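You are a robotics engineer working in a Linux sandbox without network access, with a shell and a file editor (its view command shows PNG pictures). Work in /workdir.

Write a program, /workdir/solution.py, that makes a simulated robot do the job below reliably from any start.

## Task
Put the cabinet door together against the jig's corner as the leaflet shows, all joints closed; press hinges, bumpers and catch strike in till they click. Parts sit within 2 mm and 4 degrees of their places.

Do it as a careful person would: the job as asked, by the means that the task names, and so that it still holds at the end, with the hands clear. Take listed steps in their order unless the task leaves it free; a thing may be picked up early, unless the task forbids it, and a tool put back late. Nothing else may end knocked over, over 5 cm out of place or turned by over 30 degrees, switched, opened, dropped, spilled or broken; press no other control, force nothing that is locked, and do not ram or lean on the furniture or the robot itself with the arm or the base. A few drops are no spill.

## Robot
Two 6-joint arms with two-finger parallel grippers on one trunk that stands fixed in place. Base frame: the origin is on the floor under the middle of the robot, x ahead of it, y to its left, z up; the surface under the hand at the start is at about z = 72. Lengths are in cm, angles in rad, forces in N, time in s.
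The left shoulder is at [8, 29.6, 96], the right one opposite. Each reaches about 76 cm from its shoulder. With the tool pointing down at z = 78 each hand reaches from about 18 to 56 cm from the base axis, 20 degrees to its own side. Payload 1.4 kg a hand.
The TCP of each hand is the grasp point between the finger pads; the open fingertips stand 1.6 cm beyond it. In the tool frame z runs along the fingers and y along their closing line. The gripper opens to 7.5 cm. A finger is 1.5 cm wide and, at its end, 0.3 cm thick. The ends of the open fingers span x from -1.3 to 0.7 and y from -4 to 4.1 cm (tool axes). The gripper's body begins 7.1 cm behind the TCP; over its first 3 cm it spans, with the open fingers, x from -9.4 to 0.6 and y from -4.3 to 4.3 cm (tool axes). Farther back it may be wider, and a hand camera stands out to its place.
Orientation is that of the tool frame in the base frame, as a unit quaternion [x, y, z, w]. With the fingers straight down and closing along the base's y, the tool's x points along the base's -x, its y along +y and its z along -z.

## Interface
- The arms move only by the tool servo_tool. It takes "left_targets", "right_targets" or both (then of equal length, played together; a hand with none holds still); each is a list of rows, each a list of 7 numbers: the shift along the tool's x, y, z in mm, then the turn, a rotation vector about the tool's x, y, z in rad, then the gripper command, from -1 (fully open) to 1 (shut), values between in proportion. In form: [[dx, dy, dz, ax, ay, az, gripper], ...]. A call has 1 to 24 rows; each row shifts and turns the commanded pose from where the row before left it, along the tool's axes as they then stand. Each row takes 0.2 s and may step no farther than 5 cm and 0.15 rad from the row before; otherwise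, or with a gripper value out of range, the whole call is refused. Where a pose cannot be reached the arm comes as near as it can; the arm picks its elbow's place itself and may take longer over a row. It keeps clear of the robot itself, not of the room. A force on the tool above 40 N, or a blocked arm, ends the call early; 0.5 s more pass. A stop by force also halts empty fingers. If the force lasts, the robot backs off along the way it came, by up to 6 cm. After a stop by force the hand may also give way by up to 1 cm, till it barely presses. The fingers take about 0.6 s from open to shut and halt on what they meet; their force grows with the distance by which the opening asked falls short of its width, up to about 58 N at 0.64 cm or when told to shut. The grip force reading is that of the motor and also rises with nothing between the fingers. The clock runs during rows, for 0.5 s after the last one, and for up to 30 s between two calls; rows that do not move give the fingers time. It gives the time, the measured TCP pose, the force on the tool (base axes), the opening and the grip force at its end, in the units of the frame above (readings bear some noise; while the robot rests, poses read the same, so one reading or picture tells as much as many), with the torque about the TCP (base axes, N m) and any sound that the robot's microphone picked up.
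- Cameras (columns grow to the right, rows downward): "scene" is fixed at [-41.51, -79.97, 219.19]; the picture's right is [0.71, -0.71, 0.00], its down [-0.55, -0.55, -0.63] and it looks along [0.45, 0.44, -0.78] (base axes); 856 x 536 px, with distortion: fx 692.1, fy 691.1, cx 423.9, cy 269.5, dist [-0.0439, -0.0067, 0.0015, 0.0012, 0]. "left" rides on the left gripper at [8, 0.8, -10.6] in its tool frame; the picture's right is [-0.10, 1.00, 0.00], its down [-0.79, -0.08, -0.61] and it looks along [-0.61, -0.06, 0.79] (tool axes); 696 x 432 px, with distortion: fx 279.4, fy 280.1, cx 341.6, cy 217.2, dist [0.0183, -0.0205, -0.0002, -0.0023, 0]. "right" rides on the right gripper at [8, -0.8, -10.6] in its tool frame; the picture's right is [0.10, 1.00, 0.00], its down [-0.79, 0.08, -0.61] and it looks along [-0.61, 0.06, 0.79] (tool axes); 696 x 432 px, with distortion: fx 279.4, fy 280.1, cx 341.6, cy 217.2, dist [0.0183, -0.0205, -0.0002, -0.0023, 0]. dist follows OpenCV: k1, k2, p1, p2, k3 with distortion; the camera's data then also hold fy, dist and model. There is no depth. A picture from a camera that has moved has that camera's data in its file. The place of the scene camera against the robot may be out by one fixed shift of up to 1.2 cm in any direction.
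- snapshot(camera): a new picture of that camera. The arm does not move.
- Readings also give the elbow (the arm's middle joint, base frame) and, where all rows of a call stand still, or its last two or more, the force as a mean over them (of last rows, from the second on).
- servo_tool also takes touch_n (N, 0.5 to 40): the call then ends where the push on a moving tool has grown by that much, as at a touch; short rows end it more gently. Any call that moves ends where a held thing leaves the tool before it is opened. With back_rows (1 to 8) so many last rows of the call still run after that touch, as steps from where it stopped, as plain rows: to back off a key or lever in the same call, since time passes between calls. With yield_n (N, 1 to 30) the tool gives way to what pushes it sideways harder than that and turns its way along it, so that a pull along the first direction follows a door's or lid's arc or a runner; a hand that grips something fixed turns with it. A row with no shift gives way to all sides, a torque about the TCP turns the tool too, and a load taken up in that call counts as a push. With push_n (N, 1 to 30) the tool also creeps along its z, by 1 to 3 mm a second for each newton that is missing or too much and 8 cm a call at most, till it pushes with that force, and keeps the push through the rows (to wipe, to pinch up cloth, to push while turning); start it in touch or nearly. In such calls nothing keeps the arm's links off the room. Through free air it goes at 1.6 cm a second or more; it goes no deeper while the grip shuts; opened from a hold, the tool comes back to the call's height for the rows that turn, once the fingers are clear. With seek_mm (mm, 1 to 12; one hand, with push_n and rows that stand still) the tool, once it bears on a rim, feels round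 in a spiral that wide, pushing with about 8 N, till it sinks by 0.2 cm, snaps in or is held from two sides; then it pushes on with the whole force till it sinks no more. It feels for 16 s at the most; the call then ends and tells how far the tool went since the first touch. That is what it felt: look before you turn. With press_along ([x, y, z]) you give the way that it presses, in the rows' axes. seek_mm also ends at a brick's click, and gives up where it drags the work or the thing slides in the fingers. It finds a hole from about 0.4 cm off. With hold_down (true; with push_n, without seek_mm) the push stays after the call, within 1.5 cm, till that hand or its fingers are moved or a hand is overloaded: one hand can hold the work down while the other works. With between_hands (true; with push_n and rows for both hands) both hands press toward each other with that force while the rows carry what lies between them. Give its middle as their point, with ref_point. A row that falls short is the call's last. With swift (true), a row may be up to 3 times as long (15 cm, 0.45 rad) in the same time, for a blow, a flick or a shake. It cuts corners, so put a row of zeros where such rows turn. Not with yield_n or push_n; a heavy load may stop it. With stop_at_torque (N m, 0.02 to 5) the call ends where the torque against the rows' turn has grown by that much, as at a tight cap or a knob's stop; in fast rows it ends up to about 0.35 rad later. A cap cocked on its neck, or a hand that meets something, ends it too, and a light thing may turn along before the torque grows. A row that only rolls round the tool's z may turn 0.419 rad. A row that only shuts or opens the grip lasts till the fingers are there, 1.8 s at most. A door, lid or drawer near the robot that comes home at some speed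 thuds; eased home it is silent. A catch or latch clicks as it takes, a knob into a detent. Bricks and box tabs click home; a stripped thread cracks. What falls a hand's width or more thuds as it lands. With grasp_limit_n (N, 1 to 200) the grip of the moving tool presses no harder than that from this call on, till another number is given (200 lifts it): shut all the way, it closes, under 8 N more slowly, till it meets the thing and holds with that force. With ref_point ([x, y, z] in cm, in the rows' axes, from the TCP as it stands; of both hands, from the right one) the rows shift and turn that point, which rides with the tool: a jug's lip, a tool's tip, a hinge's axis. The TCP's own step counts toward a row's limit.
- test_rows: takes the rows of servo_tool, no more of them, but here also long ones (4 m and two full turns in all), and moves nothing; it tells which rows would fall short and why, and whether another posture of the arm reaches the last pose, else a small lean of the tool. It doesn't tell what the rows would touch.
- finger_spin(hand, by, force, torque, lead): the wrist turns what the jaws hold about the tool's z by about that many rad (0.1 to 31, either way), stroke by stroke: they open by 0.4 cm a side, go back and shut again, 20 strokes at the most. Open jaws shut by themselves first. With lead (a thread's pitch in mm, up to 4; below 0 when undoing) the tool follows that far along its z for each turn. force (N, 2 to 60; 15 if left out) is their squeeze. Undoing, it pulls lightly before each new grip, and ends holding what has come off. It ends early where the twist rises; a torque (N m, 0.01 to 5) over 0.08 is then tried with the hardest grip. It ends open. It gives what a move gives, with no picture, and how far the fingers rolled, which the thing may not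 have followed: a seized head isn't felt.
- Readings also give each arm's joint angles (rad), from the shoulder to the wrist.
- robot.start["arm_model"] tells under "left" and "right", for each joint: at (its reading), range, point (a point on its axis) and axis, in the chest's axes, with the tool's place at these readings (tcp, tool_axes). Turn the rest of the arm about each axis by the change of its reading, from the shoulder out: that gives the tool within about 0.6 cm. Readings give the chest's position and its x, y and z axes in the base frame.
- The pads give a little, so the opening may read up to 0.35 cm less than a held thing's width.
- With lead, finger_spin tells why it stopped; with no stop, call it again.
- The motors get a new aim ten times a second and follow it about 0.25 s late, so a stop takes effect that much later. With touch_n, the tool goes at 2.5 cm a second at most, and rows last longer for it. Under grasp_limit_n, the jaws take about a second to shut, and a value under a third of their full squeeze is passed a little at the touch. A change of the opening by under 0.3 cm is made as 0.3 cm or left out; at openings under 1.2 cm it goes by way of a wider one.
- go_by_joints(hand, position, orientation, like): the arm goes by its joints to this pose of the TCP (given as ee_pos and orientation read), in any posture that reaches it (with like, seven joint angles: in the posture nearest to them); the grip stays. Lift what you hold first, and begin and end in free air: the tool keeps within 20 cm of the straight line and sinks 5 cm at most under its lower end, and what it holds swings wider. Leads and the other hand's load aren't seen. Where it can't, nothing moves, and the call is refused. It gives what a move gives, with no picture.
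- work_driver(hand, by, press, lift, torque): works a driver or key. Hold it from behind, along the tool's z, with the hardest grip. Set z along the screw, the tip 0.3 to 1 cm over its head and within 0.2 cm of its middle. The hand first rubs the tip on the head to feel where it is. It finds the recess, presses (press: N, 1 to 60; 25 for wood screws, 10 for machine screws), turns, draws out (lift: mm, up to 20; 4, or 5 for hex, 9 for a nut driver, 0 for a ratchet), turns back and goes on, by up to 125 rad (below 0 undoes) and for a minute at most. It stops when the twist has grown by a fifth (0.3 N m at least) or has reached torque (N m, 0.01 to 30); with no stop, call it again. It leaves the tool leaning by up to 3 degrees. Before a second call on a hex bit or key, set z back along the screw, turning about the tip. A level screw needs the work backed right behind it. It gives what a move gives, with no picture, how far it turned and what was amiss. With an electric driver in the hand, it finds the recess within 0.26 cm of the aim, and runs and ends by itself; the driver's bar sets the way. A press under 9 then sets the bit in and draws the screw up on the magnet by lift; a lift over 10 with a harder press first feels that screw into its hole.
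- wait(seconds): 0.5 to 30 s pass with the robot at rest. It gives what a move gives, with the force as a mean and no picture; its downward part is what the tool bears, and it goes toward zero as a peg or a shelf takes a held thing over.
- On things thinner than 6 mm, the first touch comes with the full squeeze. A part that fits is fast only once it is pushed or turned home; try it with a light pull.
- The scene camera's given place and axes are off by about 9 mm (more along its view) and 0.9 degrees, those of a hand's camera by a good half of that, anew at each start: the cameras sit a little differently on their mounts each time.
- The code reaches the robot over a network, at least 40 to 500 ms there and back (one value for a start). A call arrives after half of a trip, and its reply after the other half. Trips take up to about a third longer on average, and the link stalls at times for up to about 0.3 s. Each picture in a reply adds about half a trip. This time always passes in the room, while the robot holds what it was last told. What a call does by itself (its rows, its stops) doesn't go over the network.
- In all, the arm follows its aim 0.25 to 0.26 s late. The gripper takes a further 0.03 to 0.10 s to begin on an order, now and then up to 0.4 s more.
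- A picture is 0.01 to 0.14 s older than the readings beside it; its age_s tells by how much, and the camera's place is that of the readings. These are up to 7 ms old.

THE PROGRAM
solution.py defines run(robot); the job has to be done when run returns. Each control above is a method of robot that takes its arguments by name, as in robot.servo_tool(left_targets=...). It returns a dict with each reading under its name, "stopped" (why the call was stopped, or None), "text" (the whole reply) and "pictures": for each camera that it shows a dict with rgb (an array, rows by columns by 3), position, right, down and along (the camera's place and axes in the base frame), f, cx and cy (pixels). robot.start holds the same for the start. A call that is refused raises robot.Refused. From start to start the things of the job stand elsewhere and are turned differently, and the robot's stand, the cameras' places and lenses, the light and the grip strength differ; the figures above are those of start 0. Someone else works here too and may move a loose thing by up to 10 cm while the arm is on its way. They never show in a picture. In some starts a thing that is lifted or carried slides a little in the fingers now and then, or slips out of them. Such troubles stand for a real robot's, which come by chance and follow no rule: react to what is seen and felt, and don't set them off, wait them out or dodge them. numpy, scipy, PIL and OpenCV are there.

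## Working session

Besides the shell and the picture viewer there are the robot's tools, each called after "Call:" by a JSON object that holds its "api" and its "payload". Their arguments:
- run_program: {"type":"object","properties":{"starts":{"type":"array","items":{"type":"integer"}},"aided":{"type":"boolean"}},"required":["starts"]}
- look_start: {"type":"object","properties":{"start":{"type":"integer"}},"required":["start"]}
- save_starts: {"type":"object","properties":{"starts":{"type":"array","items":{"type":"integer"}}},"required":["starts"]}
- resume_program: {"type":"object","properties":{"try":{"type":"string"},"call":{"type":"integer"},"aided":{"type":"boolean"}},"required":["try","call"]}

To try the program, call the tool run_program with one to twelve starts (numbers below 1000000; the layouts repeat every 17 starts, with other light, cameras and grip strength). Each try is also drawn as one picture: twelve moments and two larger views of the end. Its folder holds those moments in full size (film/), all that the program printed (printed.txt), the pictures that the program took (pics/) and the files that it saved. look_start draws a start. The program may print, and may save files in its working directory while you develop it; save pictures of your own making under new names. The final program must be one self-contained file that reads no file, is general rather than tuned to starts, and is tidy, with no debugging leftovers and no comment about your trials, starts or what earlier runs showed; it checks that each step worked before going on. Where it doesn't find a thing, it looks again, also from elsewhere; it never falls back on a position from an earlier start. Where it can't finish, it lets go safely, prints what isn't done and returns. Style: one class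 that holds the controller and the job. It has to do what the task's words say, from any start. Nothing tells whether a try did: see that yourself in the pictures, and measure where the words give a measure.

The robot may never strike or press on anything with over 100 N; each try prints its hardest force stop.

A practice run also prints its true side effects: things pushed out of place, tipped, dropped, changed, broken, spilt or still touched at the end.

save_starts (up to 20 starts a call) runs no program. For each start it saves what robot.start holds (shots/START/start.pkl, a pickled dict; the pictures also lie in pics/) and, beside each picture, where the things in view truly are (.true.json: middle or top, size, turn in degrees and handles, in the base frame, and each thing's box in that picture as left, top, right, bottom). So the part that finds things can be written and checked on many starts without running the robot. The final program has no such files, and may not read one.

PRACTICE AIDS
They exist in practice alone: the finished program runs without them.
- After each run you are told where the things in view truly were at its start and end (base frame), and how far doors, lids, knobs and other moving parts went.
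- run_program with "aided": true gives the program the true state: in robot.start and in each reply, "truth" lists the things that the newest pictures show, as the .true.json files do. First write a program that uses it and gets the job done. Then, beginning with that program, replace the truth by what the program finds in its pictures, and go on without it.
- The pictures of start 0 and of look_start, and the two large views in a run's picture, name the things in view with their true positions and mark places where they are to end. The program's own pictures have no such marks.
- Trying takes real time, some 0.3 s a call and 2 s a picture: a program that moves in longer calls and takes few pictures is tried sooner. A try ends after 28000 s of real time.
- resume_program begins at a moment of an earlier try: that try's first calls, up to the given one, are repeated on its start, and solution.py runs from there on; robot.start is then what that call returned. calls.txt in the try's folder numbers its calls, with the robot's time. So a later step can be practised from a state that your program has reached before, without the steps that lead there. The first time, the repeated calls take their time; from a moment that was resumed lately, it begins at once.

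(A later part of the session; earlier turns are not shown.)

```bash
cd /workdir/dev/src; cat 00_head.py 10_robot.py 15_parts.py
```

```text
"""Puts the plank door together in its jig and presses its hardware in.

Lengths are in cm. A pose is a 4 x 4 matrix in the base frame; most functions also take stacks of them.
The arms' readings are a few degrees off, so the job begins by calibrating both arms and their cameras
from pictures. Every part is then found in pictures, carried, pushed home and measured again.
"""
import itertools
from types import SimpleNamespace

import cv2
import numpy as np
from scipy import linalg, ndimage, optimize, sparse
from scipy.sparse.csgraph import connected_components
from scipy.spatial import ConvexHull
from scipy.spatial.transform import Rotation

X, Y, Z = np.eye(3)


# ---------------------------------------------------------------- poses

def pose(shift=(0, 0, 0), turn=(0, 0, 0)):
    """The pose with this position and rotation vector."""
    shift, turn = np.broadcast_arrays(np.asarray(shift, float), np.asarray(turn, float))
    frame = np.zeros(shift.shape[:-1] + (4, 4))
    frame[..., :3, :3] = Rotation.from_rotvec(np.array(turn).reshape(-1, 3)).as_matrix().reshape(shift.shape + (3,))
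    frame[..., :3, 3] = shift
    frame[..., 3, 3] = 1
    return frame


def turned(axis, degrees):
    return pose(turn=np.multiply.outer(np.radians(degrees), axis))


def inv(frame):
    back = np.zeros_like(frame)
    back[..., :3, :3] = np.swapaxes(frame[..., :3, :3], -1, -2)
    back[..., :3, 3:] = -back[..., :3, :3] @ frame[..., :3, 3:]
    back[..., 3, 3] = 1
    return back


def apply(frame, points):
    return np.asarray(points) @ np.swapaxes(frame[..., :3, :3], -1, -2) + frame[..., None, :3, 3]


def rotvec(frame):
    return Rotation.from_matrix(frame[..., :3, :3].reshape(-1, 3, 3)).as_rotvec().reshape(frame.shape[:-2] + (3,))


def nudged(frame, twist):
    """The pose shifted and turned about its own origin, both in base axes."""
    moved = pose(turn=twist[..., 3:]) @ frame
    moved[..., :3, 3] = frame[..., :3, 3] + twist[..., :3]
    return moved


def twist_between(start, end):
    return np.concatenate([end[..., :3, 3] - start[..., :3, 3], rotvec(end @ inv(start))], -1)


def carried(start, end):
    """The matrix that turns a twist about one point into the same twist about another."""
    return np.block([[np.eye(3), np.cross(end - start, np.eye(3))], [np.zeros((3, 3)), np.eye(3)]])


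def length(vectors):
    return np.linalg.norm(vectors, axis=-1)


def unit(vectors):
    return vectors / np.maximum(length(vectors), 1e-9)[..., None]


def grid(*axes):
    """All combinations of the given coordinates, one to a row."""
    return np.stack(np.meshgrid(*axes, indexing="ij"), -1).reshape(-1, len(axes)).astype(float)


# ---------------------------------------------------------------- the robot (the right arm mirrors the left)

HANDS = {"left": 1, "right": -1}
LINKS = np.array([[6, 30, 96], [2, 0, 0], [0, 0, 26.4], [24.5, 0, 6], [0, 0, -7.4], [0, 0, 0]])
AXES = np.array([-Z, Y, Y, Y, X, Z])
ZEROS = np.array([0, 0, 1, 1, 1, 0]) * np.pi / 2
LIMITS = np.array([[-2.583, -1.536, 0.3, -1.536, 0.035, -2.059], [3.019, 2.059, 3.054, 1.536, 3.107, 2.059]])
WRIST = np.array([-4.4, 0, -16.63])
LINK_WEIGHTS = 9.8 * np.array([1.5, 1.0, 0.45, 0.4, 0.7])
DOWN = turned(Y, 180)
FULL_OPENING = 7.5
FRICTION = np.array([3, 6, 5.5, 5, 4.5, 4]) / 1000  # how far each joint trails its command
STIFFNESS = np.array([75, 75, 75, 11, 11, 10]) * 100  # N cm for each rad that a joint is off its command
FINGERTIP = np.array([-0.15, 0, 1.5])

# A finger's sections: z, the x of its sloping edge, and its thickness. Its straight edge lies at FINGER_FRONT.
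FINGER_FRONT = 0.57
FINGER = np.array([[1.6, -0.9, 0.27], [0.9, -1.2, 0.38], [-0.4, -2.3, 0.57], [-1.6, -3.4, 0.86], [-2.4, -4.2, 1.15],
                   [-6.0, -8.4, 2.5], [-7.1, -9.4, 2.6]])
# Straight edges of the fingers' outline as the left camera sees it: the finger's side and two points.
FINGER_EDGES = np.array([
    [-1, 0.609, -2.380, -5.216, 0.603, -0.888, -1.665], [-1, 0.575, -0.625, -0.594, 0.578, -0.273, 1.335],
    [-1, -1.188, 0.000, 0.785, -3.973, -0.163, -2.320], [-1, 0.421, -2.475, -6.256, -1.277, -2.474, -6.257],
    [1, 0.568, 0.874, -1.566, 0.570, 2.175, -4.661], [1, 0.547, 0.292, 1.336, 0.554, 0.602, -0.407],
    [1, -1.033, -0.007, 0.949, -3.364, 0.107, -1.641], [1, 0.387, 2.465, -5.747, 0.389, 2.466, -6.721],
    [1, 0.153, 2.531, -6.939, -0.582, 2.537, -6.935], [1, 0.628, -1.481, -6.440, 0.611, -2.730, -6.430]])

# Each joint truly stands off its reading by a constant, by its give under load and by its backlash.
JOINT_ERRORS = np.array([[0] * 6, [0, 5e-4, 7e-4, 8e-3, 11e-3, 9e-3], [24e-4, 5e-4, 5e-4, 10e-4, 15e-4, 5e-4]])
JOINT_ERROR_SPREAD = np.array([[1e-4, 0.007, 0.007, 0.035, 0.035, 0.035], [1e-4] * 3 + [1e-3] * 3, [4e-4] * 6])
MOUNT_SPREAD = np.repeat([0.8, 0.012], 3)
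VIEW_SPREAD = np.repeat([0.03, 0.0008], 3)


def mirrored(hand, frame):
    flip = np.array([1, HANDS[hand], 1, 1])
    return frame * flip * flip[:, None]


def aimed(x, y, z, yaw=0, pitch=0, lean=0):
    """A tool pose: fingers down, then leant to the left, pitched outward and turned about the vertical."""
    return pose([x, y, z]) @ turned(Z, yaw) @ turned(Y, -pitch) @ turned(X, lean) @ DOWN


def drawn_mount(hand):
    """The camera's pose in the tool frame by the robot's data."""
    side = HANDS[hand]
    right, along = np.array([-0.0975 * side, 0.9952, 0]), np.array([-0.6083, -0.0596 * side, 0.7915])
    axes = np.column_stack([right, np.cross(along, right), along])
    return pose([8, 0.8 * side, -10.6], Rotation.from_matrix(axes).as_rotvec())


def forward(hand, joints):
    """The frames of the six joints and of the tool."""
    frame, frames = np.eye(4), []
    for i in range(6):
        frame = frame @ pose(LINKS[i], np.multiply.outer(joints[..., i] - ZEROS[i], AXES[i]))
        frames.append(frame)
    frames.append(frame @ DOWN @ pose(-WRIST))
    return mirrored(hand, np.stack(frames, -3))


def inverse(hand, tool):
    """The joint angles for a tool pose, elbow up. Out of reach, the elbow's angle falls outside its limits."""
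    link = mirrored(hand, tool) @ pose(WRIST) @ DOWN
    x, y, z = np.moveaxis(link[..., :3, 3] - LINKS[0], -1, 0)
    swing = -np.arctan2(y, x)
    wrist = pose(turn=np.multiply.outer(swing, Z)) @ link
    pitch = np.arctan2(wrist[..., 0, 2], wrist[..., 2, 2])
    out = np.hypot(x, y) - LINKS[1, 0] - LINKS[4, 2] * np.sin(pitch)
    up = z - LINKS[4, 2] * np.cos(pitch)
    upper, fore = length(LINKS[2]), length(LINKS[3])
    bend = np.arccos(np.clip((out ** 2 + up ** 2 - upper ** 2 - fore ** 2) / (2 * upper * fore), -1, 1))
    lift = np.arctan2(out, up) - np.arctan2(fore * np.sin(bend), upper + fore * np.cos(bend))
    elbow = bend + np.arctan2(LINKS[3, 2], LINKS[3, 0])
    side = np.pi / 2 - np.arcsin(np.clip(wrist[..., 1, 2], -1, 1))
    roll = np.arctan2(wrist[..., 1, 0], wrist[..., 1, 1])
    return np.stack([swing, lift, elbow, pitch + np.pi - lift - elbow, side, roll], -1)


def slack(joints):
    """How far the joint nearest to a limit is from it."""
    return np.minimum(joints - LIMITS[0], LIMITS[1] - joints).min(-1)


def jacobian(hand, frames, point):
    """For each joint, the twist that it gives to a point riding with the tool."""
    axes = HANDS[hand] * np.einsum("...jik,jk->...ji", frames[..., :6, :3, :3], AXES * [1, HANDS[hand], 1])
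    return np.concatenate([np.cross(axes, point[..., None, :] - frames[..., :6, :3, 3]), axes], -1)


def error_terms(hand, joints, drift):
    """What JOINT_ERRORS are multiplied by; drift is the way that each joint last moved."""
    frames = forward(hand, joints)
    origins = frames[..., :3, 3]
    centres = [(origins[..., i, :] + origins[..., i + 1, :]) / 2 for i in range(1, 5)]
    centres.append(apply(frames[..., 6, :, :], [[WRIST[0], 0, -10]])[..., 0, :])
    torque = -sum(weight / 100 * jacobian(hand, frames, centre)[..., 2] * (np.arange(6) <= i + 1)
                  for i, (weight, centre) in enumerate(zip(LINK_WEIGHTS, centres)))
    return np.stack([np.ones_like(torque), torque, np.clip(torque / 0.05 - drift, -1, 1)], -2)


def finger_points(opening, sections=FINGER, across=(0, 1)):
    """Points on the outer and inner faces of both fingers, in the tool frame."""
    points = np.array([[FINGER_FRONT + (back - FINGER_FRONT) * part, opening / 2 + layer * thickness * (1 - part / 2), z]
                       for z, back, thickness in sections for part in across for layer in (0, 1)])
    return np.stack([points, points * [1, -1, 1]])


def true_joints(arm, tools):
    return inverse(arm.hand, inv(pose(arm.state[24:27], arm.state[27:30])) @ tools)


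def eased(count):
    parts = np.linspace(0, 1, count + 1)
    return 0.4 * parts + 0.6 * parts ** 2 * (3 - 2 * parts)


def between(arm, start, end, parts):
    """Poses on the straight line between two, turning as the joints would."""
    parts, base = parts[:, None], pose(arm.state[24:27], arm.state[27:30])
    path = base @ forward(arm.hand, true_joints(arm, start) * (1 - parts) + true_joints(arm, end) * parts)[:, -1]
    path[:, :3, 3] = start[:3, 3] * (1 - parts) + end[:3, 3] * parts
    return path


def reachable_steps(start, path):
    """The path with its first poses drawn toward the start, so that no step is longer than a row may be."""
    path = path.copy()
    for i, goal in enumerate(path):
        step = twist_between(start, goal)
        start = path[i] = nudged(start, step / max(1, length(step[:3]) / 4.9, length(step[3:]) / 0.148))
    return path


# ---------------------------------------------------------------- the parts
# The jig's frame is the world: its origin is the inner corner on the plate, x runs to the far fence, y to the left one.

BENCH = -0.6
TABLE, WOOD, WHITE, PLATE, METAL, RUBBER = range(6)


def box(x, y, z, bevel=0.0):
    cuts = (1 - np.eye(3)) * bevel if bevel else np.zeros((1, 3))
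    return np.concatenate([grid(*([low + cut, high - cut] for (low, high), cut in zip((x, y, z), row))) for row in cuts])


def lathe(profile, x=0.0, y=0.0, sides=16):
    """Points round an upright axis; the profile lists radii and heights."""
    angles = np.arange(sides) * 2 * np.pi / sides
    return np.array([[x + r * np.cos(angle), y - r * np.sin(angle), z] for r, z in profile for angle in angles])


def rim(corners, closed=True, spacing=0.45, trim=0.25):
    """Points and directions along a polygon's sides. Seen from above, the light face lies to their left."""
    corners, rows = np.asarray(corners, float), []
    for start, end in zip(corners[:None if closed else -1], np.roll(corners, -1, 0)):
        span = length(end - start)
        places = np.linspace(trim, span - trim, int(span / spacing) + 1) if span > 3 * trim else [span / 2]
        rows += [[start + (end - start) * place / span, (end - start) / span] for place in places]
    return np.array(rows)


def top_rim(piece):
    (x0, y0, _), (x1, y1, z) = piece.min(0), piece.max(0)
    return rim([[x0, y0, z], [x1, y0, z], [x1, y1, z], [x0, y1, z]])


def shape(name, colour, pieces, rests=(0,), rims=None, turns=1, **more):
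    """A kind of thing: convex pieces, the tilts about its y at which it rests, and the turns that leave it the same."""
    points = np.concatenate(pieces)
    rests = np.array([pose(-apply(tilt, points)[:, 2].min() * Z) @ tilt for tilt in turned(Y, rests)])
    faces = [np.unique(ConvexHull(piece).equations.round(5), axis=0) for piece in pieces]
    return SimpleNamespace(name=name, colour=colour, pieces=pieces, faces=faces, points=points, rests=rests, rims=rims,
                           turns=turned(Z, np.arange(turns) * 360 / turns), **more)


def board(name, colour, size, holes=(), groove=None, tongues=()):
    """A flat part with holes (x, y, radius) in its top. Its marks are spots that look darker than those beside them."""
    half = np.array(size) / 2
    body = box(*np.column_stack([-half, half]))
    rims = [top_rim(body)] + [rim(lathe([(r, half[2])], x, y, 24 if r > 1 else 8)) for x, y, r in holes]
    marks = [[[x, y, half[2]], (r + 0.5) * X, Z] for x, y, r in holes]
    if groove is not None:
        along = np.cross(groove, Z) * half
        marks += [[groove * half + along * part + 0.1 * Z, 0.58 * Z, groove] for part in (-0.7, -0.35, 0, 0.35, 0.7)]
    return shape(name, colour, [body, *tongues], rims=np.concatenate(rims), turns=1 if marks else 2, half=half,
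                 marks=np.array(marks))


HINGE_STILE = board("hinge stile", WOOD, (5.5, 28, 1.9), groove=-X,
                    holes=[hole for y in (-8, 8) for hole in ((0.5, y, 1.75), (-0.45, y - 2.35, 0.4), (-0.45, y + 2.35, 0.4))])
CATCH_STILE = board("catch stile", WOOD, (5.5, 28, 1.9), groove=X, holes=[(-1, y, 0.41) for y in (-11.5, 0, 11.5)])
RAIL = board("rail", WOOD, (12, 5, 1.9), groove=-Y, tongues=[box((-6.7, 6.7), (-1.75, 2.5), (-0.3, 0.3))])
PLANK = board("plank", WHITE, (4.4, 19.4, 0.6))
BLOCK = board("block", WOOD, (2.5, 13, 1.5))
HINGE = shape("hinge", METAL, rests=(0, -105), pieces=[
    lathe([(1.53, -1.2), (1.73, -0.95), (1.73, 0)]), lathe([(1.88, 0), (1.88, 0.1)]), box((-1.9, 0.3), (-3.1, 3.1), (0, 0.1)),
    *(lathe([(0.28, -1), (0.39, -0.8), (0.39, 0)], -0.95, y, 8) for y in (-2.35, 2.35)),
    box((0.27, 0.95), (-0.64, 0.64), (0, 2)), box((-0.1, 1.3), (-0.85, 0.85), (1.5, 6.6), 0.12)])
BUMPER = shape("bumper", RUBBER, rests=(-90, 0, 180), turns=24, pieces=[
    lathe([(0.7, 0), (0.7, 0.85), (0.5, 1.1)]), lathe([(0.3, -0.9), (0.4, -0.75), (0.4, 0)])])
STRIKE = shape("catch strike", METAL, rests=(0, -90, 180), turns=24, pieces=[
    lathe([(0.9, 0), (0.9, 0.93), (0.84, 1)]), lathe([(0.32, -0.8), (0.4, -0.68), (0.4, 0)])])
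STRIPS = [box((-16.72, -6.3), (y - 0.6, y + 0.6), (0, 0.62)) for y in (-9, -19)]
FENCES = [box((0, 1.5), (-30.5, 1.5), (0, 1.2)), box((-26.5, 0), (0, 1.5), (0, 1.2))]
JIG = shape("jig", PLATE, [box((-26.5, 1.5), (-30.5, 1.5), (BENCH, 0)), *STRIPS, *FENCES], rims=np.concatenate(
    [*map(top_rim, STRIPS), rim([[-0.5, -30.5, 0], [-26.5, -30.5, 0], [-26.5, -0.5, 0]], False),
     rim([[0.07, -0.5, 0], [0.07, -29.5, 0]], False)]))
LEAN = np.array([0.47, 0, 0.883])
LEAFLET = shape("leaflet", WHITE, [grid(np.linspace(-21, 21, 9), np.linspace(0, 30, 7), [0, 0.3]) @ [Y, LEAN, X]],
                rims=rim([21 * Y + 14 * LEAN, 21 * Y, -21 * Y, -21 * Y + 14 * LEAN], False))
```

```bash
cd /workdir/dev/src; cat 20_pictures.py 25_fit.py
```

```text
# ---------------------------------------------------------------- pictures

BENCH_TONE = np.float32([55, 100, 128])
# By material: how its tones step at its outline, from outside to inside.
TINTS = {WOOD: [2, 0, 0], WHITE: [1, 0.5, 0], PLATE: [2, 0, 0], METAL: [0, 1, 0], RUBBER: [-0.3, 1, 0]}


def pixels(view, local):
    """Where points given in the camera's frame appear in its picture."""
    depth = np.maximum(local[..., 2], 0.5)
    x, y = local[..., 0] / depth, local[..., 1] / depth
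    k1, k2, p1, p2 = view.distortion[:4].tolist()
    r = np.minimum(x * x + y * y, 3.2)
    gain = 1 + r * (k1 + r * k2)
    (fx, _, cx), (_, fy, cy) = view.lens[:2].tolist()
    return np.stack([fx * (x * gain + 2 * p1 * x * y + p2 * (r + 2 * x * x)) + cx,
                     fy * (y * gain + p1 * (r + 2 * y * y) + 2 * p2 * x * y) + cy], -1).astype(np.float32)


def sample(image, spots, mode=cv2.INTER_LINEAR):
    """The image's values at these pixel positions; zero outside it."""
    flat = spots.reshape(-1, 2).astype(np.float32)
    padded = np.concatenate([flat, np.zeros((1024 - len(flat) % 1024, 2), np.float32)]).reshape(-1, 1024, 2)
    values = cv2.remap(image, padded, None, mode).reshape(-1, *image.shape[2:])[:len(flat)]
    return values.reshape(spots.shape[:-1] + image.shape[2:])


def project(view, points):
    """Pixels of base-frame points, and which of them the picture shows clear of the gripper."""
    back = inv(view.pose).astype(points.dtype)
    local = points @ back[:3, :3].T + back[:3, 3]
    spots = pixels(view, local)
    return spots, (local[..., 2] > 1) & (sample(view.clear, spots, cv2.INTER_NEAREST) > 0)


def rays(view, spots):
    """Directions of these pixels in the camera's frame, at unit depth."""
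    flat = cv2.undistortPointsIter(np.asarray(spots, float).reshape(-1, 1, 2), view.lens, view.distortion, None, None,
                                   (cv2.TERM_CRITERIA_COUNT, 20, 0)).reshape(-1, 2)
    return np.column_stack([flat, np.ones(len(flat))])


def paint(image, view, pieces, value, margin=0):
    """Fills in the outlines of convex pieces given in the camera's frame."""
    for piece in pieces:
        outline = cv2.convexHull(np.round(pixels(view, piece) * 8).astype(np.int32))
        cv2.fillConvexPoly(image, outline, value, shift=3)
        if margin:
            cv2.polylines(image, [outline], True, value, 2 * margin, shift=3)
    return image


def clear_of_gripper(view, mount):
    """The mask of pixels that show neither the camera's own gripper nor the lens's rim."""
    rows, columns = view.rgb.shape[:2]
    mask = np.zeros((rows, columns), np.uint8)
    cv2.circle(mask, (columns // 2, rows // 2), int(1.3 * view.lens[0, 0]), 1, -1)
    mask[:2], mask[-2:], mask[:, :2], mask[:, -2:] = 0, 0, 0, 0
    pieces = [side for i in range(len(FINGER) - 1) for side in finger_points(view.opening, FINGER[i:i + 2])]
    pieces.append(grid([-9.4, 0.8], [-4.6, 4.6], [-9, -6.3]))
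    return paint(mask, view, [apply(inv(mount), piece) for piece in pieces], 0, margin=3)


def log_tones(rgb):
    """Brightness, blueness and greenness, as logarithms: a shadow changes the first one alone."""
    logs = np.log(rgb.astype(np.float32) + 6)
    return logs @ np.array([[1 / 3, -1, -0.5], [1 / 3, 0, 1], [1 / 3, 1, -0.5]], np.float32)


def bench_tone(views, points):
    """The log_tones of the bench top, the brownest thing among these points, as one camera sees it."""
    sights = [(view, *project(view, points)) for view in views]
    tones = log_tones(np.concatenate([sample(cv2.blur(view.rgb, (3, 3)), spots[seen]) for view, spots, seen in sights]))
    brown = np.abs(tones[:, 1] - np.percentile(tones[:, 1], 12)) < 0.06
    return np.median(tones[brown], 0)


def toned(rgb, bench):
    """The picture in brightness, blueness and greenness, scaled so that the bench top reads BENCH_TONE."""
    tones = log_tones(cv2.GaussianBlur(rgb.astype(np.float32), (0, 0), 0.6)) - bench
    tones[..., 0] = np.exp(tones[..., 0]) - 1
    return np.clip(BENCH_TONE + 0.5 + tones * np.float32([BENCH_TONE[0], 100, 100]), 0, 255).astype(np.uint8)


def likeness(tones, colour):
    """From 0 to 1, how much these tones look like that material."""
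    light, blue, green = np.moveaxis(tones.astype(np.float32) - BENCH_TONE, -1, 0)

    def above(values, low, high):
        return np.clip((values - low) / (high - low), 0, 1)

    if colour == TABLE:
        return above(blue, 30, 15) * above(green, -11, -6)
    if colour == WOOD:
        return above(light + blue, -10, 90) * above(blue, 48, 36)
    if colour == WHITE:
        return above(light, 5, 50) * above(blue, 30, 45)
    if colour == PLATE:
        return above(green, -4, -10) * above(light, 10, -15)
    if colour == METAL:
        return above(blue - 22 * above(light, 5, -25), 25, 45)
    return above(blue, 45, 70) * above(light, 10, -10)


def plane(low, high, step, z):
    """A level grid of points, x along the rows and y along the columns."""
    xs, ys = np.arange(low[0], high[0], step), np.arange(low[1], high[1], step)
    return grid(xs, ys, [z]).astype(np.float32).reshape(len(xs), len(ys), 3)


# ---------------------------------------------------------------- calibration

def outline_distance(rgb):
    """Signed distance in pixels to the outline of the dark gripper before a light wall, at threefold size."""
    grey = cv2.resize(rgb.mean(2, dtype=np.float32), None, fx=3, fy=3, interpolation=cv2.INTER_CUBIC)
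    split = cv2.threshold(rgb.mean(2).astype(np.uint8), 0, 1, cv2.THRESH_OTSU)[0]
    low, high = (cv2.blur(spread(grey, np.ones((25, 25))), (9, 9)) for spread in (cv2.erode, cv2.dilate))
    dark = grey < np.where((low < split) & (high > split) & (high - low > 70), (low + high) / 2, split)
    outlines = cv2.findContours(dark.astype(np.uint8), cv2.RETR_EXTERNAL, cv2.CHAIN_APPROX_NONE)[0]
    inside = cv2.drawContours(np.zeros(dark.shape, np.uint8), [max(outlines, key=cv2.contourArea)], -1, 1, -1)
    distance = cv2.distanceTransform(1 - inside, cv2.DIST_L2, 5) - cv2.distanceTransform(inside, cv2.DIST_L2, 5)
    return cv2.GaussianBlur(distance + inside - np.float32(0.5), (0, 0), 1.2) / 3


def mount_from_fingers(hand, views):
    """The twist from the drawn to the true camera mount by the fingers' outline, and the misfit in pixels."""
    maps = [outline_distance(view.rgb) for view in views]
    along = np.linspace(0, 1, 7)[:, None, None]
    edges = FINGER_EDGES[:, 1:4] * (1 - along) + FINGER_EDGES[:, 4:] * along

    def misfit(scaled):
        back, parts = inv(nudged(drawn_mount(hand), scaled * MOUNT_SPREAD)), []
        for view, distance in zip(views, maps):
            points = (edges + FINGER_EDGES[:, :1] * view.opening / 2 * Y).reshape(-1, 3) * [1, HANDS[hand], 1]
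            spots = pixels(view, apply(back, points)) * 3 + 1
            parts.append(ndimage.map_coordinates(distance, spots.T[::-1], order=1, mode="nearest"))
        return np.concatenate(parts + [0.3 * scaled])

    def slopes(scaled):
        return optimize.approx_fprime(scaled, misfit, 0.01)

    fit = optimize.least_squares(misfit, np.zeros(6), slopes, loss="soft_l1", f_scale=0.5)
    return fit.x * MOUNT_SPREAD, np.percentile(np.abs(fit.fun), 80)


def matched_features(views, level):
    """Features of the bench in all views: the view and the ray of each, and the pairs that look alike."""
    sift = cv2.SIFT_create(contrastThreshold=0.015, edgeThreshold=6, enable_precise_upscale=True)
    found = []
    for view in views:
        y = view.pose[1, 3]
        points = plane([14, y - 33], [76, y + 33], 0.12, level)
        spots, seen = project(view, points)
        flat = sample(cv2.cvtColor(view.rgb, cv2.COLOR_RGB2GRAY), spots, cv2.INTER_CUBIC)
        keys = sift.detect(flat, cv2.erode(seen.astype(np.uint8), np.ones((11, 11))))
        keys = [cv2.KeyPoint(*key.pt, key.size, 0, key.response, key.octave)
                for key in {key.pt: key for key in keys if key.size < 12}.values()]
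        looks = sift.compute(flat, keys)[1]
        at = np.array([key.pt for key in keys])
        places = points[0, 0] + np.column_stack([at[:, ::-1] * 0.12, np.zeros(len(at))])
        found.append((places, rays(view, project(view, places)[0]), np.sqrt(looks / looks.sum(1, keepdims=True))))
    first = np.cumsum([0] + [len(places) for places, _, _ in found])
    pairs = []
    for (i, a), (j, b) in itertools.combinations(enumerate(found), 2):
        alike = (a[2] @ b[2].T) * (length(a[0][:, None] - b[0]) < 8)
        rows, best = np.arange(len(alike)), alike.argmax(1)
        second, top = np.partition(alike, -2)[:, -2:].T
        good = (alike.argmax(0)[best] == rows) & (top > 0.9) & (1 - top < 0.55 * (1 - second))
        if good.sum() >= 8:
            pairs.append(np.column_stack([first[i] + rows[good], first[j] + best[good]]))
    owners = np.repeat(np.arange(len(views)), np.diff(first))
    return owners, np.concatenate([ray for _, ray, _ in found]), np.concatenate(pairs)


def true_frames(hand, state, joints, terms):
    """The frames of forward by a calibration state: the joints' errors, the camera mount's, then the robot's pose."""
    return pose(state[24:27], state[27:30]) @ forward(hand, joints + (terms * state[:18].reshape(3, 6)).sum(-2))


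def modelled_cameras(views, state):
    """Camera poses and their derivatives by the state, which goes on with a small twist for each view."""
    hand, terms = views[0].hand, np.array([view.terms for view in views])
    frames = true_frames(hand, state, np.array([view.joints for view in views]), terms)
    cameras = frames[:, -1] @ nudged(drawn_mount(hand), state[18:24])
    by_joints = np.tile(jacobian(hand, frames, cameras[:, :3, 3]).transpose(0, 2, 1), 3) * terms.reshape(-1, 1, 18)
    by_base = [carried(state[24:27], camera[:3, 3]) for camera in cameras]
    slopes = np.concatenate([by_joints, np.kron(np.eye(2), frames[:, -1, :3, :3]), by_base], 2).reshape(-1, 30)
    return nudged(cameras, state[30:].reshape(-1, 6)), np.hstack([slopes, np.eye(len(slopes))])


def adjust_bundle(views, state, prior, spread, sightings, level, level_spread, scales):
    """Fits the state and the landmarks to sightings (view, landmark, ray).

    Returns them, the state's information matrix and each sighting's misfit in pixels.
    """
    owners, marks, directions = sightings
    count, rows, focal = marks.max() + 1, np.arange(len(marks) + 1), views[0].lens[0, 0]
    cameras = modelled_cameras(views, state)[0][owners]
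    sight = np.einsum("nij,nj->ni", cameras[:, :3, :3], directions)
    hits = cameras[:, :3, 3] + sight * ((level - cameras[:, 2, 3]) / sight[:, 2])[:, None]
    points = np.column_stack([np.bincount(marks, column) / np.bincount(marks) for column in hits.T])
    for scale in scales:
        cameras, slopes = modelled_cameras(views, state)
        turn, reach = cameras[owners, :3, :3], points[marks] - cameras[owners, :3, 3]
        local = np.einsum("nji,nj->ni", turn, reach)
        image = local[:, :2] / local[:, 2:]
        error = (directions[:, :2] - image) * focal
        weight = 2 / scale / np.sqrt(1 + (length(error) / scale) ** 2)
        by_point = (np.eye(3)[:2] - image[:, :, None] * Z) @ turn.transpose(0, 2, 1)
        by_point *= (weight * focal / local[:, 2])[:, None, None]
        by_camera = np.concatenate([-by_point, np.cross(by_point, reach[:, None])], 2)
        blocks = np.tile(np.diag([0.01, 0.01, level_spread ** -2]), (count, 1, 1))
        np.add.at(blocks, marks, by_point.transpose(0, 2, 1) @ by_point)
        undo = sparse.bsr_matrix((np.linalg.inv(blocks), np.arange(count), np.arange(count + 1)))
        by_point = sparse.bsr_matrix((by_point, marks, rows))
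        by_camera = sparse.bsr_matrix((by_camera, owners, rows), (2 * len(marks), 6 * len(views)))
        pull, mixed = (error * weight[:, None]).ravel(), by_camera.T @ by_point
        point_pull = by_point.T @ pull + np.outer(level - points[:, 2], Z).ravel() / level_spread ** 2
        normal = slopes.T @ (by_camera.T @ by_camera - mixed @ undo @ mixed.T).toarray() @ slopes
        drive = slopes.T @ (by_camera.T @ pull - mixed @ (undo @ point_pull))
        normal += np.diag(spread ** -2)
        step = np.linalg.solve(normal, drive + (prior - state) / spread ** 2)
        state = state + step
        points += (undo @ (point_pull - mixed.T @ (slopes @ step))).reshape(-1, 3)
    return state, points, normal, length(error)


def calibration(views, mount, level):
    """The state of modelled_cameras that explains how the bench looks in one arm's views, and its information matrix."""
    prior = np.r_[JOINT_ERRORS.ravel(), mount, np.zeros(6 + 6 * len(views))]
    spread = np.r_[JOINT_ERROR_SPREAD.ravel(), np.repeat([0.015, 0.0007, 1e-5, 1e-6], 3), np.tile(VIEW_SPREAD, len(views))]
    owners, directions, pairs = matched_features(views, level)
    ends = pairs.ravel()
    sightings = owners[ends], np.arange(len(ends)) // 2, directions[ends]
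    state, points, _, misfit = adjust_bundle(views, prior, prior, spread, sightings, level, 1.0, np.geomspace(60, 3, 9))
    pairs = pairs[(misfit.reshape(-1, 2).max(1) < 2.5) & (np.abs(points[:, 2] - level) < 3)]
    tracks = connected_components(sparse.coo_matrix((np.ones(len(pairs)), pairs.T), (len(owners),) * 2), False)[1]
    sizes, seen_from = np.bincount(tracks), np.bincount(np.unique(np.column_stack([tracks, owners]), axis=0)[:, 0])
    keep = ((sizes >= 3) & (sizes == seen_from))[tracks]
    sightings = owners[keep], np.unique(tracks[keep], return_inverse=True)[1], directions[keep]
    scales = np.r_[np.geomspace(4, 0.6, 6), [0.6] * 5]
    state, _, information, _ = adjust_bundle(views, state, prior, spread, sightings, level, 100.0, scales)
    information[24:30] = information[:, 24:30] = 0
    return state, information
# ---------------------------------------------------------------- fitting a part's edges to pictures

def silhouette(view, pieces, local):
    """Points and directions, in the part's frame, along the outline of its convex pieces at this pose."""
    flats = [pixels(view, apply(local, piece)) for piece in pieces]
    hulls = [cv2.convexHull(flat, clockwise=True, returnPoints=False)[:, 0] for flat in flats]
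    rows = []
    for i, (piece, flat, hull) in enumerate(zip(pieces, flats, hulls)):
        ring = np.append(hull, hull[0])
        travelled = np.r_[0, np.cumsum(length(np.diff(flat[ring], axis=0)))]
        marks = np.arange(1, travelled[-1], max(3, travelled[-1] / 60))
        side = np.searchsorted(travelled, marks) - 1
        direction = np.diff(piece[ring], axis=0)[side]
        points = piece[ring[side]] + direction * ((marks - travelled[side]) / np.diff(travelled)[side])[:, None]
        spots, outside = pixels(view, apply(local, points)), np.ones(len(points), bool)
        for j, other in enumerate(hulls):
            if j != i:
                corners = flats[j][other]
                inward = unit(np.roll(corners, -1, 0) - corners)[:, ::-1] * [1, -1]
                outside &= ((spots[:, None] - corners) * inward).sum(2).min(1) < -1
        rows.append(np.stack([points, unit(direction)], 1)[outside])
    return np.concatenate(rows)


def edge_matches(view, kind, frame, reach):
    """Looks across each visible edge of the model, this many cm either way, for steps in the picture's tones.

    Returns the edges' points, pixels and outward normals, and for each its steps' offsets and strengths.
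    """
    local = inv(view.pose) @ frame
    edges = silhouette(view, kind.pieces, local) if kind.rims is None else kind.rims
    edges = edges[project(view, apply(frame, edges[:, 0]))[1]]
    spots = pixels(view, apply(local, edges[:, 0]))
    along = unit(pixels(view, apply(local, edges[:, 0] + 0.05 * edges[:, 1])) - spots)
    normals = along[:, ::-1] * [-1, 1]
    span = np.clip(reach * view.lens[0, 0] / length(local[:3, 3]), 3, 24)
    offsets = np.arange(-round(span) - 1, round(span) + 1.1, 0.5)
    lines = spots[:, None] + normals[:, None] * offsets[:, None]
    profile = np.mean([sample(view.tones, lines + along[:, None] * k) for k in (-1.2, 0, 1.2)], 0, np.float32)
    steps = (profile[:, :-3] - profile[:, 3:]) / 1.5
    # The lens blurs in linear light, so an edge lies nearer to its bright side than the steepest step does.
    light = profile[:, :-3, 0] + profile[:, 3:, 0]
    steps[..., 0] *= 1.1 * light / (ndimage.maximum_filter1d(light, 11) + 1)
    slope = np.maximum(steps @ TINTS[kind.colour], 0.4 * length(steps))
    before, peak, after = slope[:, :-2], slope[:, 1:-1], slope[:, 2:]
    strength = peak ** 3 / (peak ** 3 + 8 ** 3) * (peak >= before) * (peak > after)
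    strength *= sample(view.clear, lines[:, 2:-3], cv2.INTER_NEAREST)
    if kind.rims is not None:
        strength[:, 1:] *= np.cumprod(1 - 0.6 * strength, 1)[:, :-1]
    found = offsets[2:-3] + 0.25 + 0.25 * np.clip((after - before) / (2 * peak - before - after + 1e-6), -1, 1)
    return edges[:, 0], spots, normals, found, strength


def edge_equations(view, frame, matches, blur):
    """Normal equations for the twist that takes the frame's edges to their matches, and which are there already."""
    points, spots, normals, found, strength = matches
    points = apply(frame, points)
    local = apply(inv(view.pose), points)
    scale = view.lens[0, 0] / length(local)[:, None]
    gaps = found - ((pixels(view, local) - spots) * normals).sum(1, keepdims=True)
    likely = strength * np.exp(-0.5 * (gaps / np.maximum(blur * scale, 0.8)) ** 2)
    weight = likely.sum(1) / (likely.sum(1) + 0.1) / (1 + (0.06 * scale[:, 0]) ** 2)
    error = (likely * gaps).sum(1) / (likely.sum(1) + 1e-9)
    across = np.column_stack([normals, -(normals * local[:, :2]).sum(1) / local[:, 2]]) @ view.pose[:3, :3].T
    rows = np.column_stack([across, np.cross(points - frame[:3, 3], across)]) * view.lens[0, 0] / local[:, 2:]
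    hits = np.minimum(2 * (strength * (np.abs(gaps) < np.maximum(1.2, 0.07 * scale))).sum(1), 1)
    return rows.T * weight @ rows, rows.T @ (weight * error), hits


def stages(reach):
    """How far edges are looked for, and how widely their matches are then weighed, from coarse to fine."""
    return (reach, np.array([0.6, 0.4, 0.25]) * reach), (reach / 2, np.array([0.15, 0.08, 0.05]) * reach), (0.15, [0.02] * 2)


def fit_edges(kind, guess, views, freedom, reach=0.6):
    """The pose near the guess at which the model's edges lie on the pictures', and the share of them that do.

    The rows of freedom are the twists by which the guess may be off.
    """
    state = np.zeros(len(freedom))
    for span, blurs in stages(reach):
        matches = [edge_matches(view, kind, nudged(guess, state @ freedom), span) for view in views]
        for blur in blurs:
            frame = nudged(guess, state @ freedom)
            normal, drive, hits = zip(*(edge_equations(view, frame, *pair, blur) for view, *pair in zip(views, matches)))
            normal = freedom @ sum(normal) @ freedom.T + np.eye(len(state))
            state = state + np.linalg.solve(normal, freedom @ sum(drive) - state)
    return nudged(guess, state @ freedom), np.concatenate([*hits, np.zeros(5)]).mean()


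def best_fit(kind, guesses, views, freedom, reach):
    return max((fit_edges(kind, guess, views, freedom, reach) for guess in guesses), key=lambda fit: fit[1])


def loose(shift, height, tilt, yaw):
    """How far a pose may be off: level shift and height in cm, tilt and yaw in degrees."""
    return np.diag([shift, shift, height, *np.radians([tilt, tilt, yaw])])


def registration(views, prior, information, things):
    """The calibration state that also puts the edges of things (kind, pose, freedom) where the views show them."""
    ends = np.cumsum([len(prior)] + [len(freedom) for _, _, freedom in things])
    information = linalg.block_diag(information, np.eye(ends[-1] - ends[0]))
    state = prior = np.r_[prior, np.zeros(ends[-1] - ends[0])]
    columns = np.eye(len(state))
    for span, blurs in stages(0.5):
        matches = {}
        for blur in blurs:
            cameras, slopes = modelled_cameras(views, state[:ends[0]])
            normal, drive = information.copy(), information @ (prior - state)
            for (i, view), (j, (kind, guess, freedom)) in itertools.product(enumerate(views), enumerate(things)):
                own = freedom.T @ columns[ends[j]:ends[j + 1]]
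                view.pose, frame = cameras[i], nudged(guess, own @ state)
                if (i, j) not in matches:
                    matches[i, j] = edge_matches(view, kind, frame, span)
                square, pull, _ = edge_equations(view, frame, matches[i, j], blur)
                rows = own - carried(view.pose[:3, 3], frame[:3, 3]) @ slopes[6 * i:6 * i + 6] @ columns[:ends[0]]
                normal += rows.T @ square @ rows
                drive += rows.T @ pull
            state = state + np.linalg.solve(normal, drive)
    return state[:ends[0]]
```

```bash
cd /workdir/dev/src; cat 30_find.py 40_plan.py
```

```text
# ---------------------------------------------------------------- finding parts

CELL, MAP_LOW, MAP_HIGH = 0.125, np.array([-40, -90]), np.array([30, 50])


def overhead(views, colour, points):
    """The likeness to a material at these points, as a mean over the views; the nearer ones count more."""
    total, weights = np.zeros((2, *points.shape[:-1]), np.float32)
    for view in views:
        spots, seen = project(view, points)
        weight = 1 / ((points[seen] - np.float32(view.pose[:3, 3])) ** 2).sum(1)
        total[seen] += weight * likeness(sample(view.tones, spots[seen]), colour)
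        weights[seen] += weight
    return total / (weights + 1e-5)


def footprint(image, low, cell, pieces, value=1):
    """Fills in the plan of convex pieces on a map that begins at low."""
    for piece in pieces:
        outline = cv2.convexHull(np.round((piece[:, 1::-1] - low[::-1]) / cell * 16).astype(np.int32))
        cv2.fillConvexPoly(image, outline, value, shift=4)
    return image


def placed(kind, frame):
    return [apply(frame, piece) for piece in kind.pieces]


def standing_out(likely, plan):
    """For each place of the plan on the map, how much likelier its inside is than a band round it."""
    band = cv2.dilate(plan, np.ones((3, 3)), iterations=4) - plan
    return cv2.matchTemplate(likely, plan / plan.sum() - band / band.sum(), cv2.TM_CCORR)


def proposals(kind, views, low, high, level, known, count):
    """Rough poses, the best first and none on a known thing, at which the kind's plan stands out from its surroundings."""
    radius = length(kind.points).max()
    cell = np.clip(radius / 25, 0.15, 0.3)
    size = int(radius / cell) + 8
    height = level + (2 * kind.half[2] if kind.rims is not None else np.ptp(kind.points[:, 0]) / 2)
    points = plane(low - size * cell, high + size * cell, cell, height)
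    likely = overhead(views, kind.colour, points)
    taken = [piece for thing in known for piece in placed(thing.kind, thing.pose)[-2 if thing.kind is JIG else 0:]]
    footprint(likely, low - size * cell, cell, taken, 0)
    points = points[size:-size, size:-size]
    frames = [pose(level * Z) @ turned(Z, heading) @ rest for rest in kind.rests
              for heading in np.linspace(0, 360, int(8 * radius) + 4, False)]
    best, which = np.full(points.shape[:2], -1.0), np.zeros(points.shape[:2], int)
    for index, frame in enumerate(frames):
        pieces = placed(kind, frame)[:1 if kind.rims is not None else None]
        plan = footprint(np.zeros((2 * size + 1,) * 2, np.float32), np.full(2, -size * cell), cell, pieces)
        score = standing_out(likely, plan)
        which[score > best] = index
        best = np.maximum(best, score)
    found = []
    for _ in range(count):
        at = np.unravel_index(best.argmax(), best.shape)
        found.append(pose(points[at] * [1, 1, 0]) @ frames[which[at]])
        best[length(points - points[at]) < max(1.5, np.ptp(kind.points[:, :2], axis=0).min())] = -1
    return found


def best_views(views, kind, frame, count=4):
    """The views that show the most of a part, and the largest."""
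    def worth(view):
        return project(view, apply(frame, kind.points))[1].mean() ** 2 / length(view.pose[:3, 3] - frame[:3, 3])

    return sorted(views, key=worth, reverse=True)[:count]


def overlap(kind, frame, views):
    """From 0 to 1, how nearly the part's outline at this pose covers a patch of its material and no more."""
    both, either = 0, 1e-3
    for view in views:
        local = inv(view.pose) @ frame
        scale = view.lens[0, 0] / length(local[:3, 3])
        inside = paint(np.zeros_like(view.clear), view, placed(kind, local), 1)
        near = paint(inside.copy(), view, placed(kind, local), 1, round(0.7 * scale)) & view.clear > 0
        likely, inside = likeness(view.tones[near], kind.colour), inside[near]
        both += likely @ inside / scale
        either += np.maximum(likely, inside).sum() / scale
    return both / either


def marks_seen(kind, frame, views):
    """From 0 to 1, how much darker the board's holes and groove look than the wood beside them."""
    spots, steps, normals = np.moveaxis(kind.marks, 1, 0)
    darker = [0.15]
    for view in views:
        facing = (unit(apply(inv(frame), [view.pose[:3, 3]]) - spots) * normals).sum(1) > 0.35
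        pixel, seen = project(view, apply(frame, [spots, spots + steps, spots - steps]))
        dark, *beside = sample(view.tones, pixel)[..., 0] + 1.0
        darker += list((1 - dark / np.mean(beside, 0))[facing & seen.all(0)])
    return np.mean(np.clip(darker, 0, 0.4)) / 0.4


def find_jig(views):
    """The jig's pose in the frame of the views, by its dark plate."""
    best, middle = (-1, None), pose([13.25, 15.25, 0])
    for level in (71.8, 72.6, 73.4):
        points = plane([5, -45], [80, 60], 0.3, level)
        likely = np.pad(overhead(views, PLATE, points), 80)
        for frame in turned(Z, np.arange(-30, 31, 2)) @ middle:
            plan, low = np.zeros((161, 161), np.float32), np.full(2, -24)
            footprint(plan, low, 0.3, [apply(frame, box((-26.5, 0), (-30.5, 0), (0, 0)))])
            score = standing_out(likely, footprint(plan, low, 0.3, apply(frame, STRIPS), 0))
            if score.max() > best[0]:
                best = score.max(), pose(points.reshape(-1, 3)[score.argmax()]) @ frame
    return best_fit(JIG, pose(grid(*[[-0.4, 0.4]] * 3)) @ best[1], views, loose(1, 0.6, 0, 2), 0.8)


def find_wall(views):
    """The x at which the bench ends."""
    points = plane([5, -62], [40, 30], 0.25, BENCH)
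    return points[(np.percentile(overhead(views, TABLE, points), 85, axis=1) > 0.5).sum(), 0, 0]


def clutter(views, things, wall):
    """A height map of whatever dark or metal stands on the bench: what no two pictures see past."""
    points = plane(MAP_LOW, MAP_HIGH, 2 * CELL, BENCH)
    inside = (points[..., 0] > -28) & (points[..., 0] < wall - 0.8) & (points[..., 1] < 30)
    verdicts = []
    for view in views:
        solid = np.maximum(likeness(view.tones, METAL), likeness(view.tones, RUBBER)) > 0.4
        white = [piece for thing in things if thing.kind.colour == WHITE for piece in placed(thing.kind, thing.pose)]
        white.append(grid([wall], view.pose[1, 3] + np.linspace(-90, 90, 19), [BENCH, 10, 30]))
        unclear = paint(np.zeros_like(view.clear), view, [apply(inv(view.pose), piece) for piece in white], 1, margin=2)
        verdicts.append(np.where(solid, 1 - unclear, 2).astype(np.uint8) * view.clear)
    heights = np.full(inside.shape, BENCH, np.float32)
    for level in np.arange(0.2, 12, 0.5):
        column = np.float32(points[inside] * [1, 1, 0] + level * Z)
        votes = np.array([sample(verdict, project(view, column)[0], cv2.INTER_NEAREST) * project(view, column)[1]
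                          for view, verdict in zip(views, verdicts)])
        solid, free = (votes == 1).sum(0), (votes == 2).sum(0)
        inside[inside] = (solid >= 2) & (free < np.maximum(2, solid / 3))
        heights[inside] = level + 0.5
    heights[inside] = 30
    return heights.repeat(2, 0).repeat(2, 1)


def judged(kind, guesses, views, freedom, reach):
    """The best of the poses fitted from these guesses, with its score: about 1 for the real thing, below 0.5 for none."""
    fits = []
    for guess in guesses:
        nearest = best_views(views, kind, guess, 6)
        frame, share = fit_edges(kind, guess, nearest, freedom, reach)
        if kind.rims is None:
            share *= 1.5 * overlap(kind, frame, nearest)
        elif len(kind.marks):
            share *= 0.55 + 0.55 * marks_seen(kind, frame, nearest)
        fits.append((frame, share))
    return max(fits, key=lambda fit: fit[1])


def exposed(thing, relief):
    """The thing's kind without those rims that lie against or under something else."""
    if thing.kind.rims is None:
        return thing.kind
    points = apply(thing.pose, thing.kind.rims[:, 0])
    return SimpleNamespace(**{**vars(thing.kind), "rims": thing.kind.rims[points[:, 2] > under(relief, points)[:, 2] + 0.1]})
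# ---------------------------------------------------------------- room to move

RADII = np.array([0, 0.125, 0.25, 0.5, 1, 2], np.float32)
ATTITUDES = aimed(0, 0, 0, *grid(np.arange(-180, 180, 15), np.arange(-45, 61, 15), np.arange(-45, 46, 15)).T)


def raise_map(heights, thing):
    """Raises a height map to the thing's upper faces."""
    for piece, faces in zip(placed(thing.kind, thing.pose), thing.kind.faces):
        first, last = (np.clip((ends[:2] - MAP_LOW) / CELL + 1, 0, heights.shape).astype(int)
                       for ends in (piece.min(0) - CELL, piece.max(0)))
        patch = heights[first[0]:last[0], first[1]:last[1]]
        faces = faces @ inv(thing.pose)
        slopes = np.where(faces[:, 2] < 0, np.minimum(faces[:, 2], -1e-3), np.maximum(faces[:, 2], 1e-3))
        places = MAP_LOW + CELL * grid(*map(np.arange, first, last))
        levels = -(places @ faces[:, :2].T + faces[:, 3] - 0.02) / slopes
        top, bottom = levels[:, slopes > 0].min(1), levels[:, slopes < 0].max(1)
        np.maximum(patch, np.where(top >= bottom, top - 0.02, BENCH).reshape(patch.shape), out=patch, casting="unsafe")


def grown(heights):
    """The height map with everything on it made wider by each of RADII."""
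    discs = [cv2.getStructuringElement(cv2.MORPH_ELLIPSE, (2 * round(radius / CELL) + 1,) * 2) for radius in RADII]
    return np.stack([cv2.dilate(heights, disc) for disc in discs], -1)


def under(relief, points):
    cells = np.clip(np.round((points[..., :2] - MAP_LOW) / CELL).astype(int), 0, np.array(relief.shape[:2]) - 1)
    return relief[cells[..., 0], cells[..., 1]]


def gaps(relief, points):
    """How far points are from what the map shows. Height counts double, as it is the better known."""
    return np.minimum(RADII, 2 * (points[..., 2:].astype(np.float32) - under(relief, points))).max(-1)


def gripper_points(opening):
    """Points on the gripper and its wrist, and how many times more room than the fingertips each of them wants."""
    levels = [1.6, 1.25, 0.9, 0.3, -0.4, -1, -1.6, -2.4, -3.5, -4.7, -6]
    sections = np.column_stack([np.interp(levels, FINGER[::-1, 0], column[::-1]) for column in FINGER.T])
    points = np.concatenate([
        *finger_points(opening, sections, np.linspace(0, 1, 4)),
        grid(np.linspace(-9.4, 0.6, 5), np.linspace(-4.3, 4.3, 5), [-7.1]), box((-9.4, 0.6), (-4.3, 4.3), (-10.1, -10)),
        box((6.5, 9.8), (-2.2, 2.2), (-13, -9.3)), lathe([(4.5, -14), (4.5, -19)], WRIST[0], sides=8)])
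    return points, np.interp(points[:, 2], [-7, 0], [4, 1])


def room(arm, relief, tools, opening, load=None):
    """The room round the gripper at these poses, by its tightest point; below zero if the arm cannot get there."""
    points, wants = gripper_points(opening)
    if load is not None:
        points, wants = np.concatenate([points, load]), np.r_[wants, np.full(len(load), 2)]
    flat, base = tools.reshape(-1, 4, 4), pose(arm.state[24:27], arm.state[27:30])
    result = np.full(len(flat), -1.0)
    reached = np.flatnonzero(slack(true_joints(arm, flat)) > 0.06)
    for batch in np.array_split(reached, len(reached) // 500 + 1):
        world = apply(flat[batch], points)
        x, y, z = np.moveaxis(apply(inv(base), world), -1, 0)
        trunk = np.maximum(x - 14, np.minimum(84 - z, np.hypot(x, y) - 14))
        result[batch] = (np.minimum(gaps(relief, world), trunk) / wants).min(1)
    return result.reshape(tools.shape[:-2])


def strain(arm, tools):
    """A cost for postures near the joints' limits or across the trunk."""
    joints = true_joints(arm, tools)
    return 0.1 / np.maximum(slack(joints), 0.01) + 3 * np.maximum(joints[..., 0] - 0.9, 0)


def awkwardness(arm, relief, tools, opening, hover=2.5):
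    """The cost of working at these poses, coming straight down to them; infinite where that cannot be done."""
    clear = room(arm, relief, tools, opening)
    fine = (clear > 0.1) & (slack(true_joints(arm, pose(hover * Z) @ tools)) > 0.04)
    return np.where(fine, 0.5 / np.maximum(clear, 0.1) + strain(arm, tools), np.inf)


def route(arm, relief, goal, load):
    """The lowest way through free air to the goal, as poses to go to in turn."""
    def clearance(stops):
        path = np.concatenate([between(arm, *pair, np.linspace(0, 1, 25)) for pair in zip(stops, stops[1:])])
        ends = np.minimum(length(path[:, :3, 3] - stops[0][:3, 3]), length(path[:, :3, 3] - goal[:3, 3]))
        return (room(arm, relief, path, arm.opening, load) - np.minimum(0.45, 0.2 * ends - 0.3)).min()

    ways = [[arm.tool, goal]]
    for back, up in sorted(grid([0, 3, 7, 12], [0, 2, 4, 7, 11, 16]).tolist(), key=sum)[1:]:
        level = min(arm.tool[2, 3], goal[2, 3]) + up
        ways.append([arm.tool, *(pose([-back, 0, max(level - end[2, 3], 0)]) @ end for end in (arm.tool, goal)), goal])
    return next((way for way in ways if clearance(way) >= 0), None) or max(ways, key=clearance)


# ---------------------------------------------------------------- grasps

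def lowest(tools, opening=0):
    """How far the fingers reach down from the TCP."""
    return (finger_points(opening).reshape(-1, 3) @ np.swapaxes(tools[..., :3, :3], -1, -2))[..., 2].min(-1)


def board_grasps(kind):
    """Tool poses in a board's frame with the fingers on its long sides, and what each costs."""
    depths, spans = ([0.7], [0, 1.5, 3, 8.4]) if kind is PLANK else ([0.62, 1.4], np.array([0, 0.15, 0.3]) * kind.half.max())
    flip, pitch, depth, shift = grid([0, 180], np.arange(-45, 56, 7.5), depths, np.unique([spans, np.negative(spans)])).T
    tools = aimed(0, 0, 0, flip, pitch)
    tools[:, 0, 3] = shift - apply(tools, [[-0.15, 0, 1.3]])[:, 0, 0]
    tools[:, 2, 3] = kind.half[2] - depth - lowest(tools)
    costs = np.abs(shift) / 3 + (pitch / 30) ** 2 / depth + 1 / depth
    return turned(Z, 0 if kind is RAIL else 90) @ tools, costs, 2 * kind.half[:2].min()


def outline(kind):
    """Points all round a thing, close enough together to check its room by."""
    if kind.rims is None:
        return kind.points[::3]
    counts = np.ceil(kind.half[:2] * 1.5).astype(int) + 1
    bottom = grid(*(np.linspace(-half, half, count) for half, count in zip(kind.half, counts)), [-kind.half[2]])
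    return np.concatenate([kind.points, bottom[(np.abs(bottom[:, :2]) > kind.half[:2] - 0.01).any(1)]])
```

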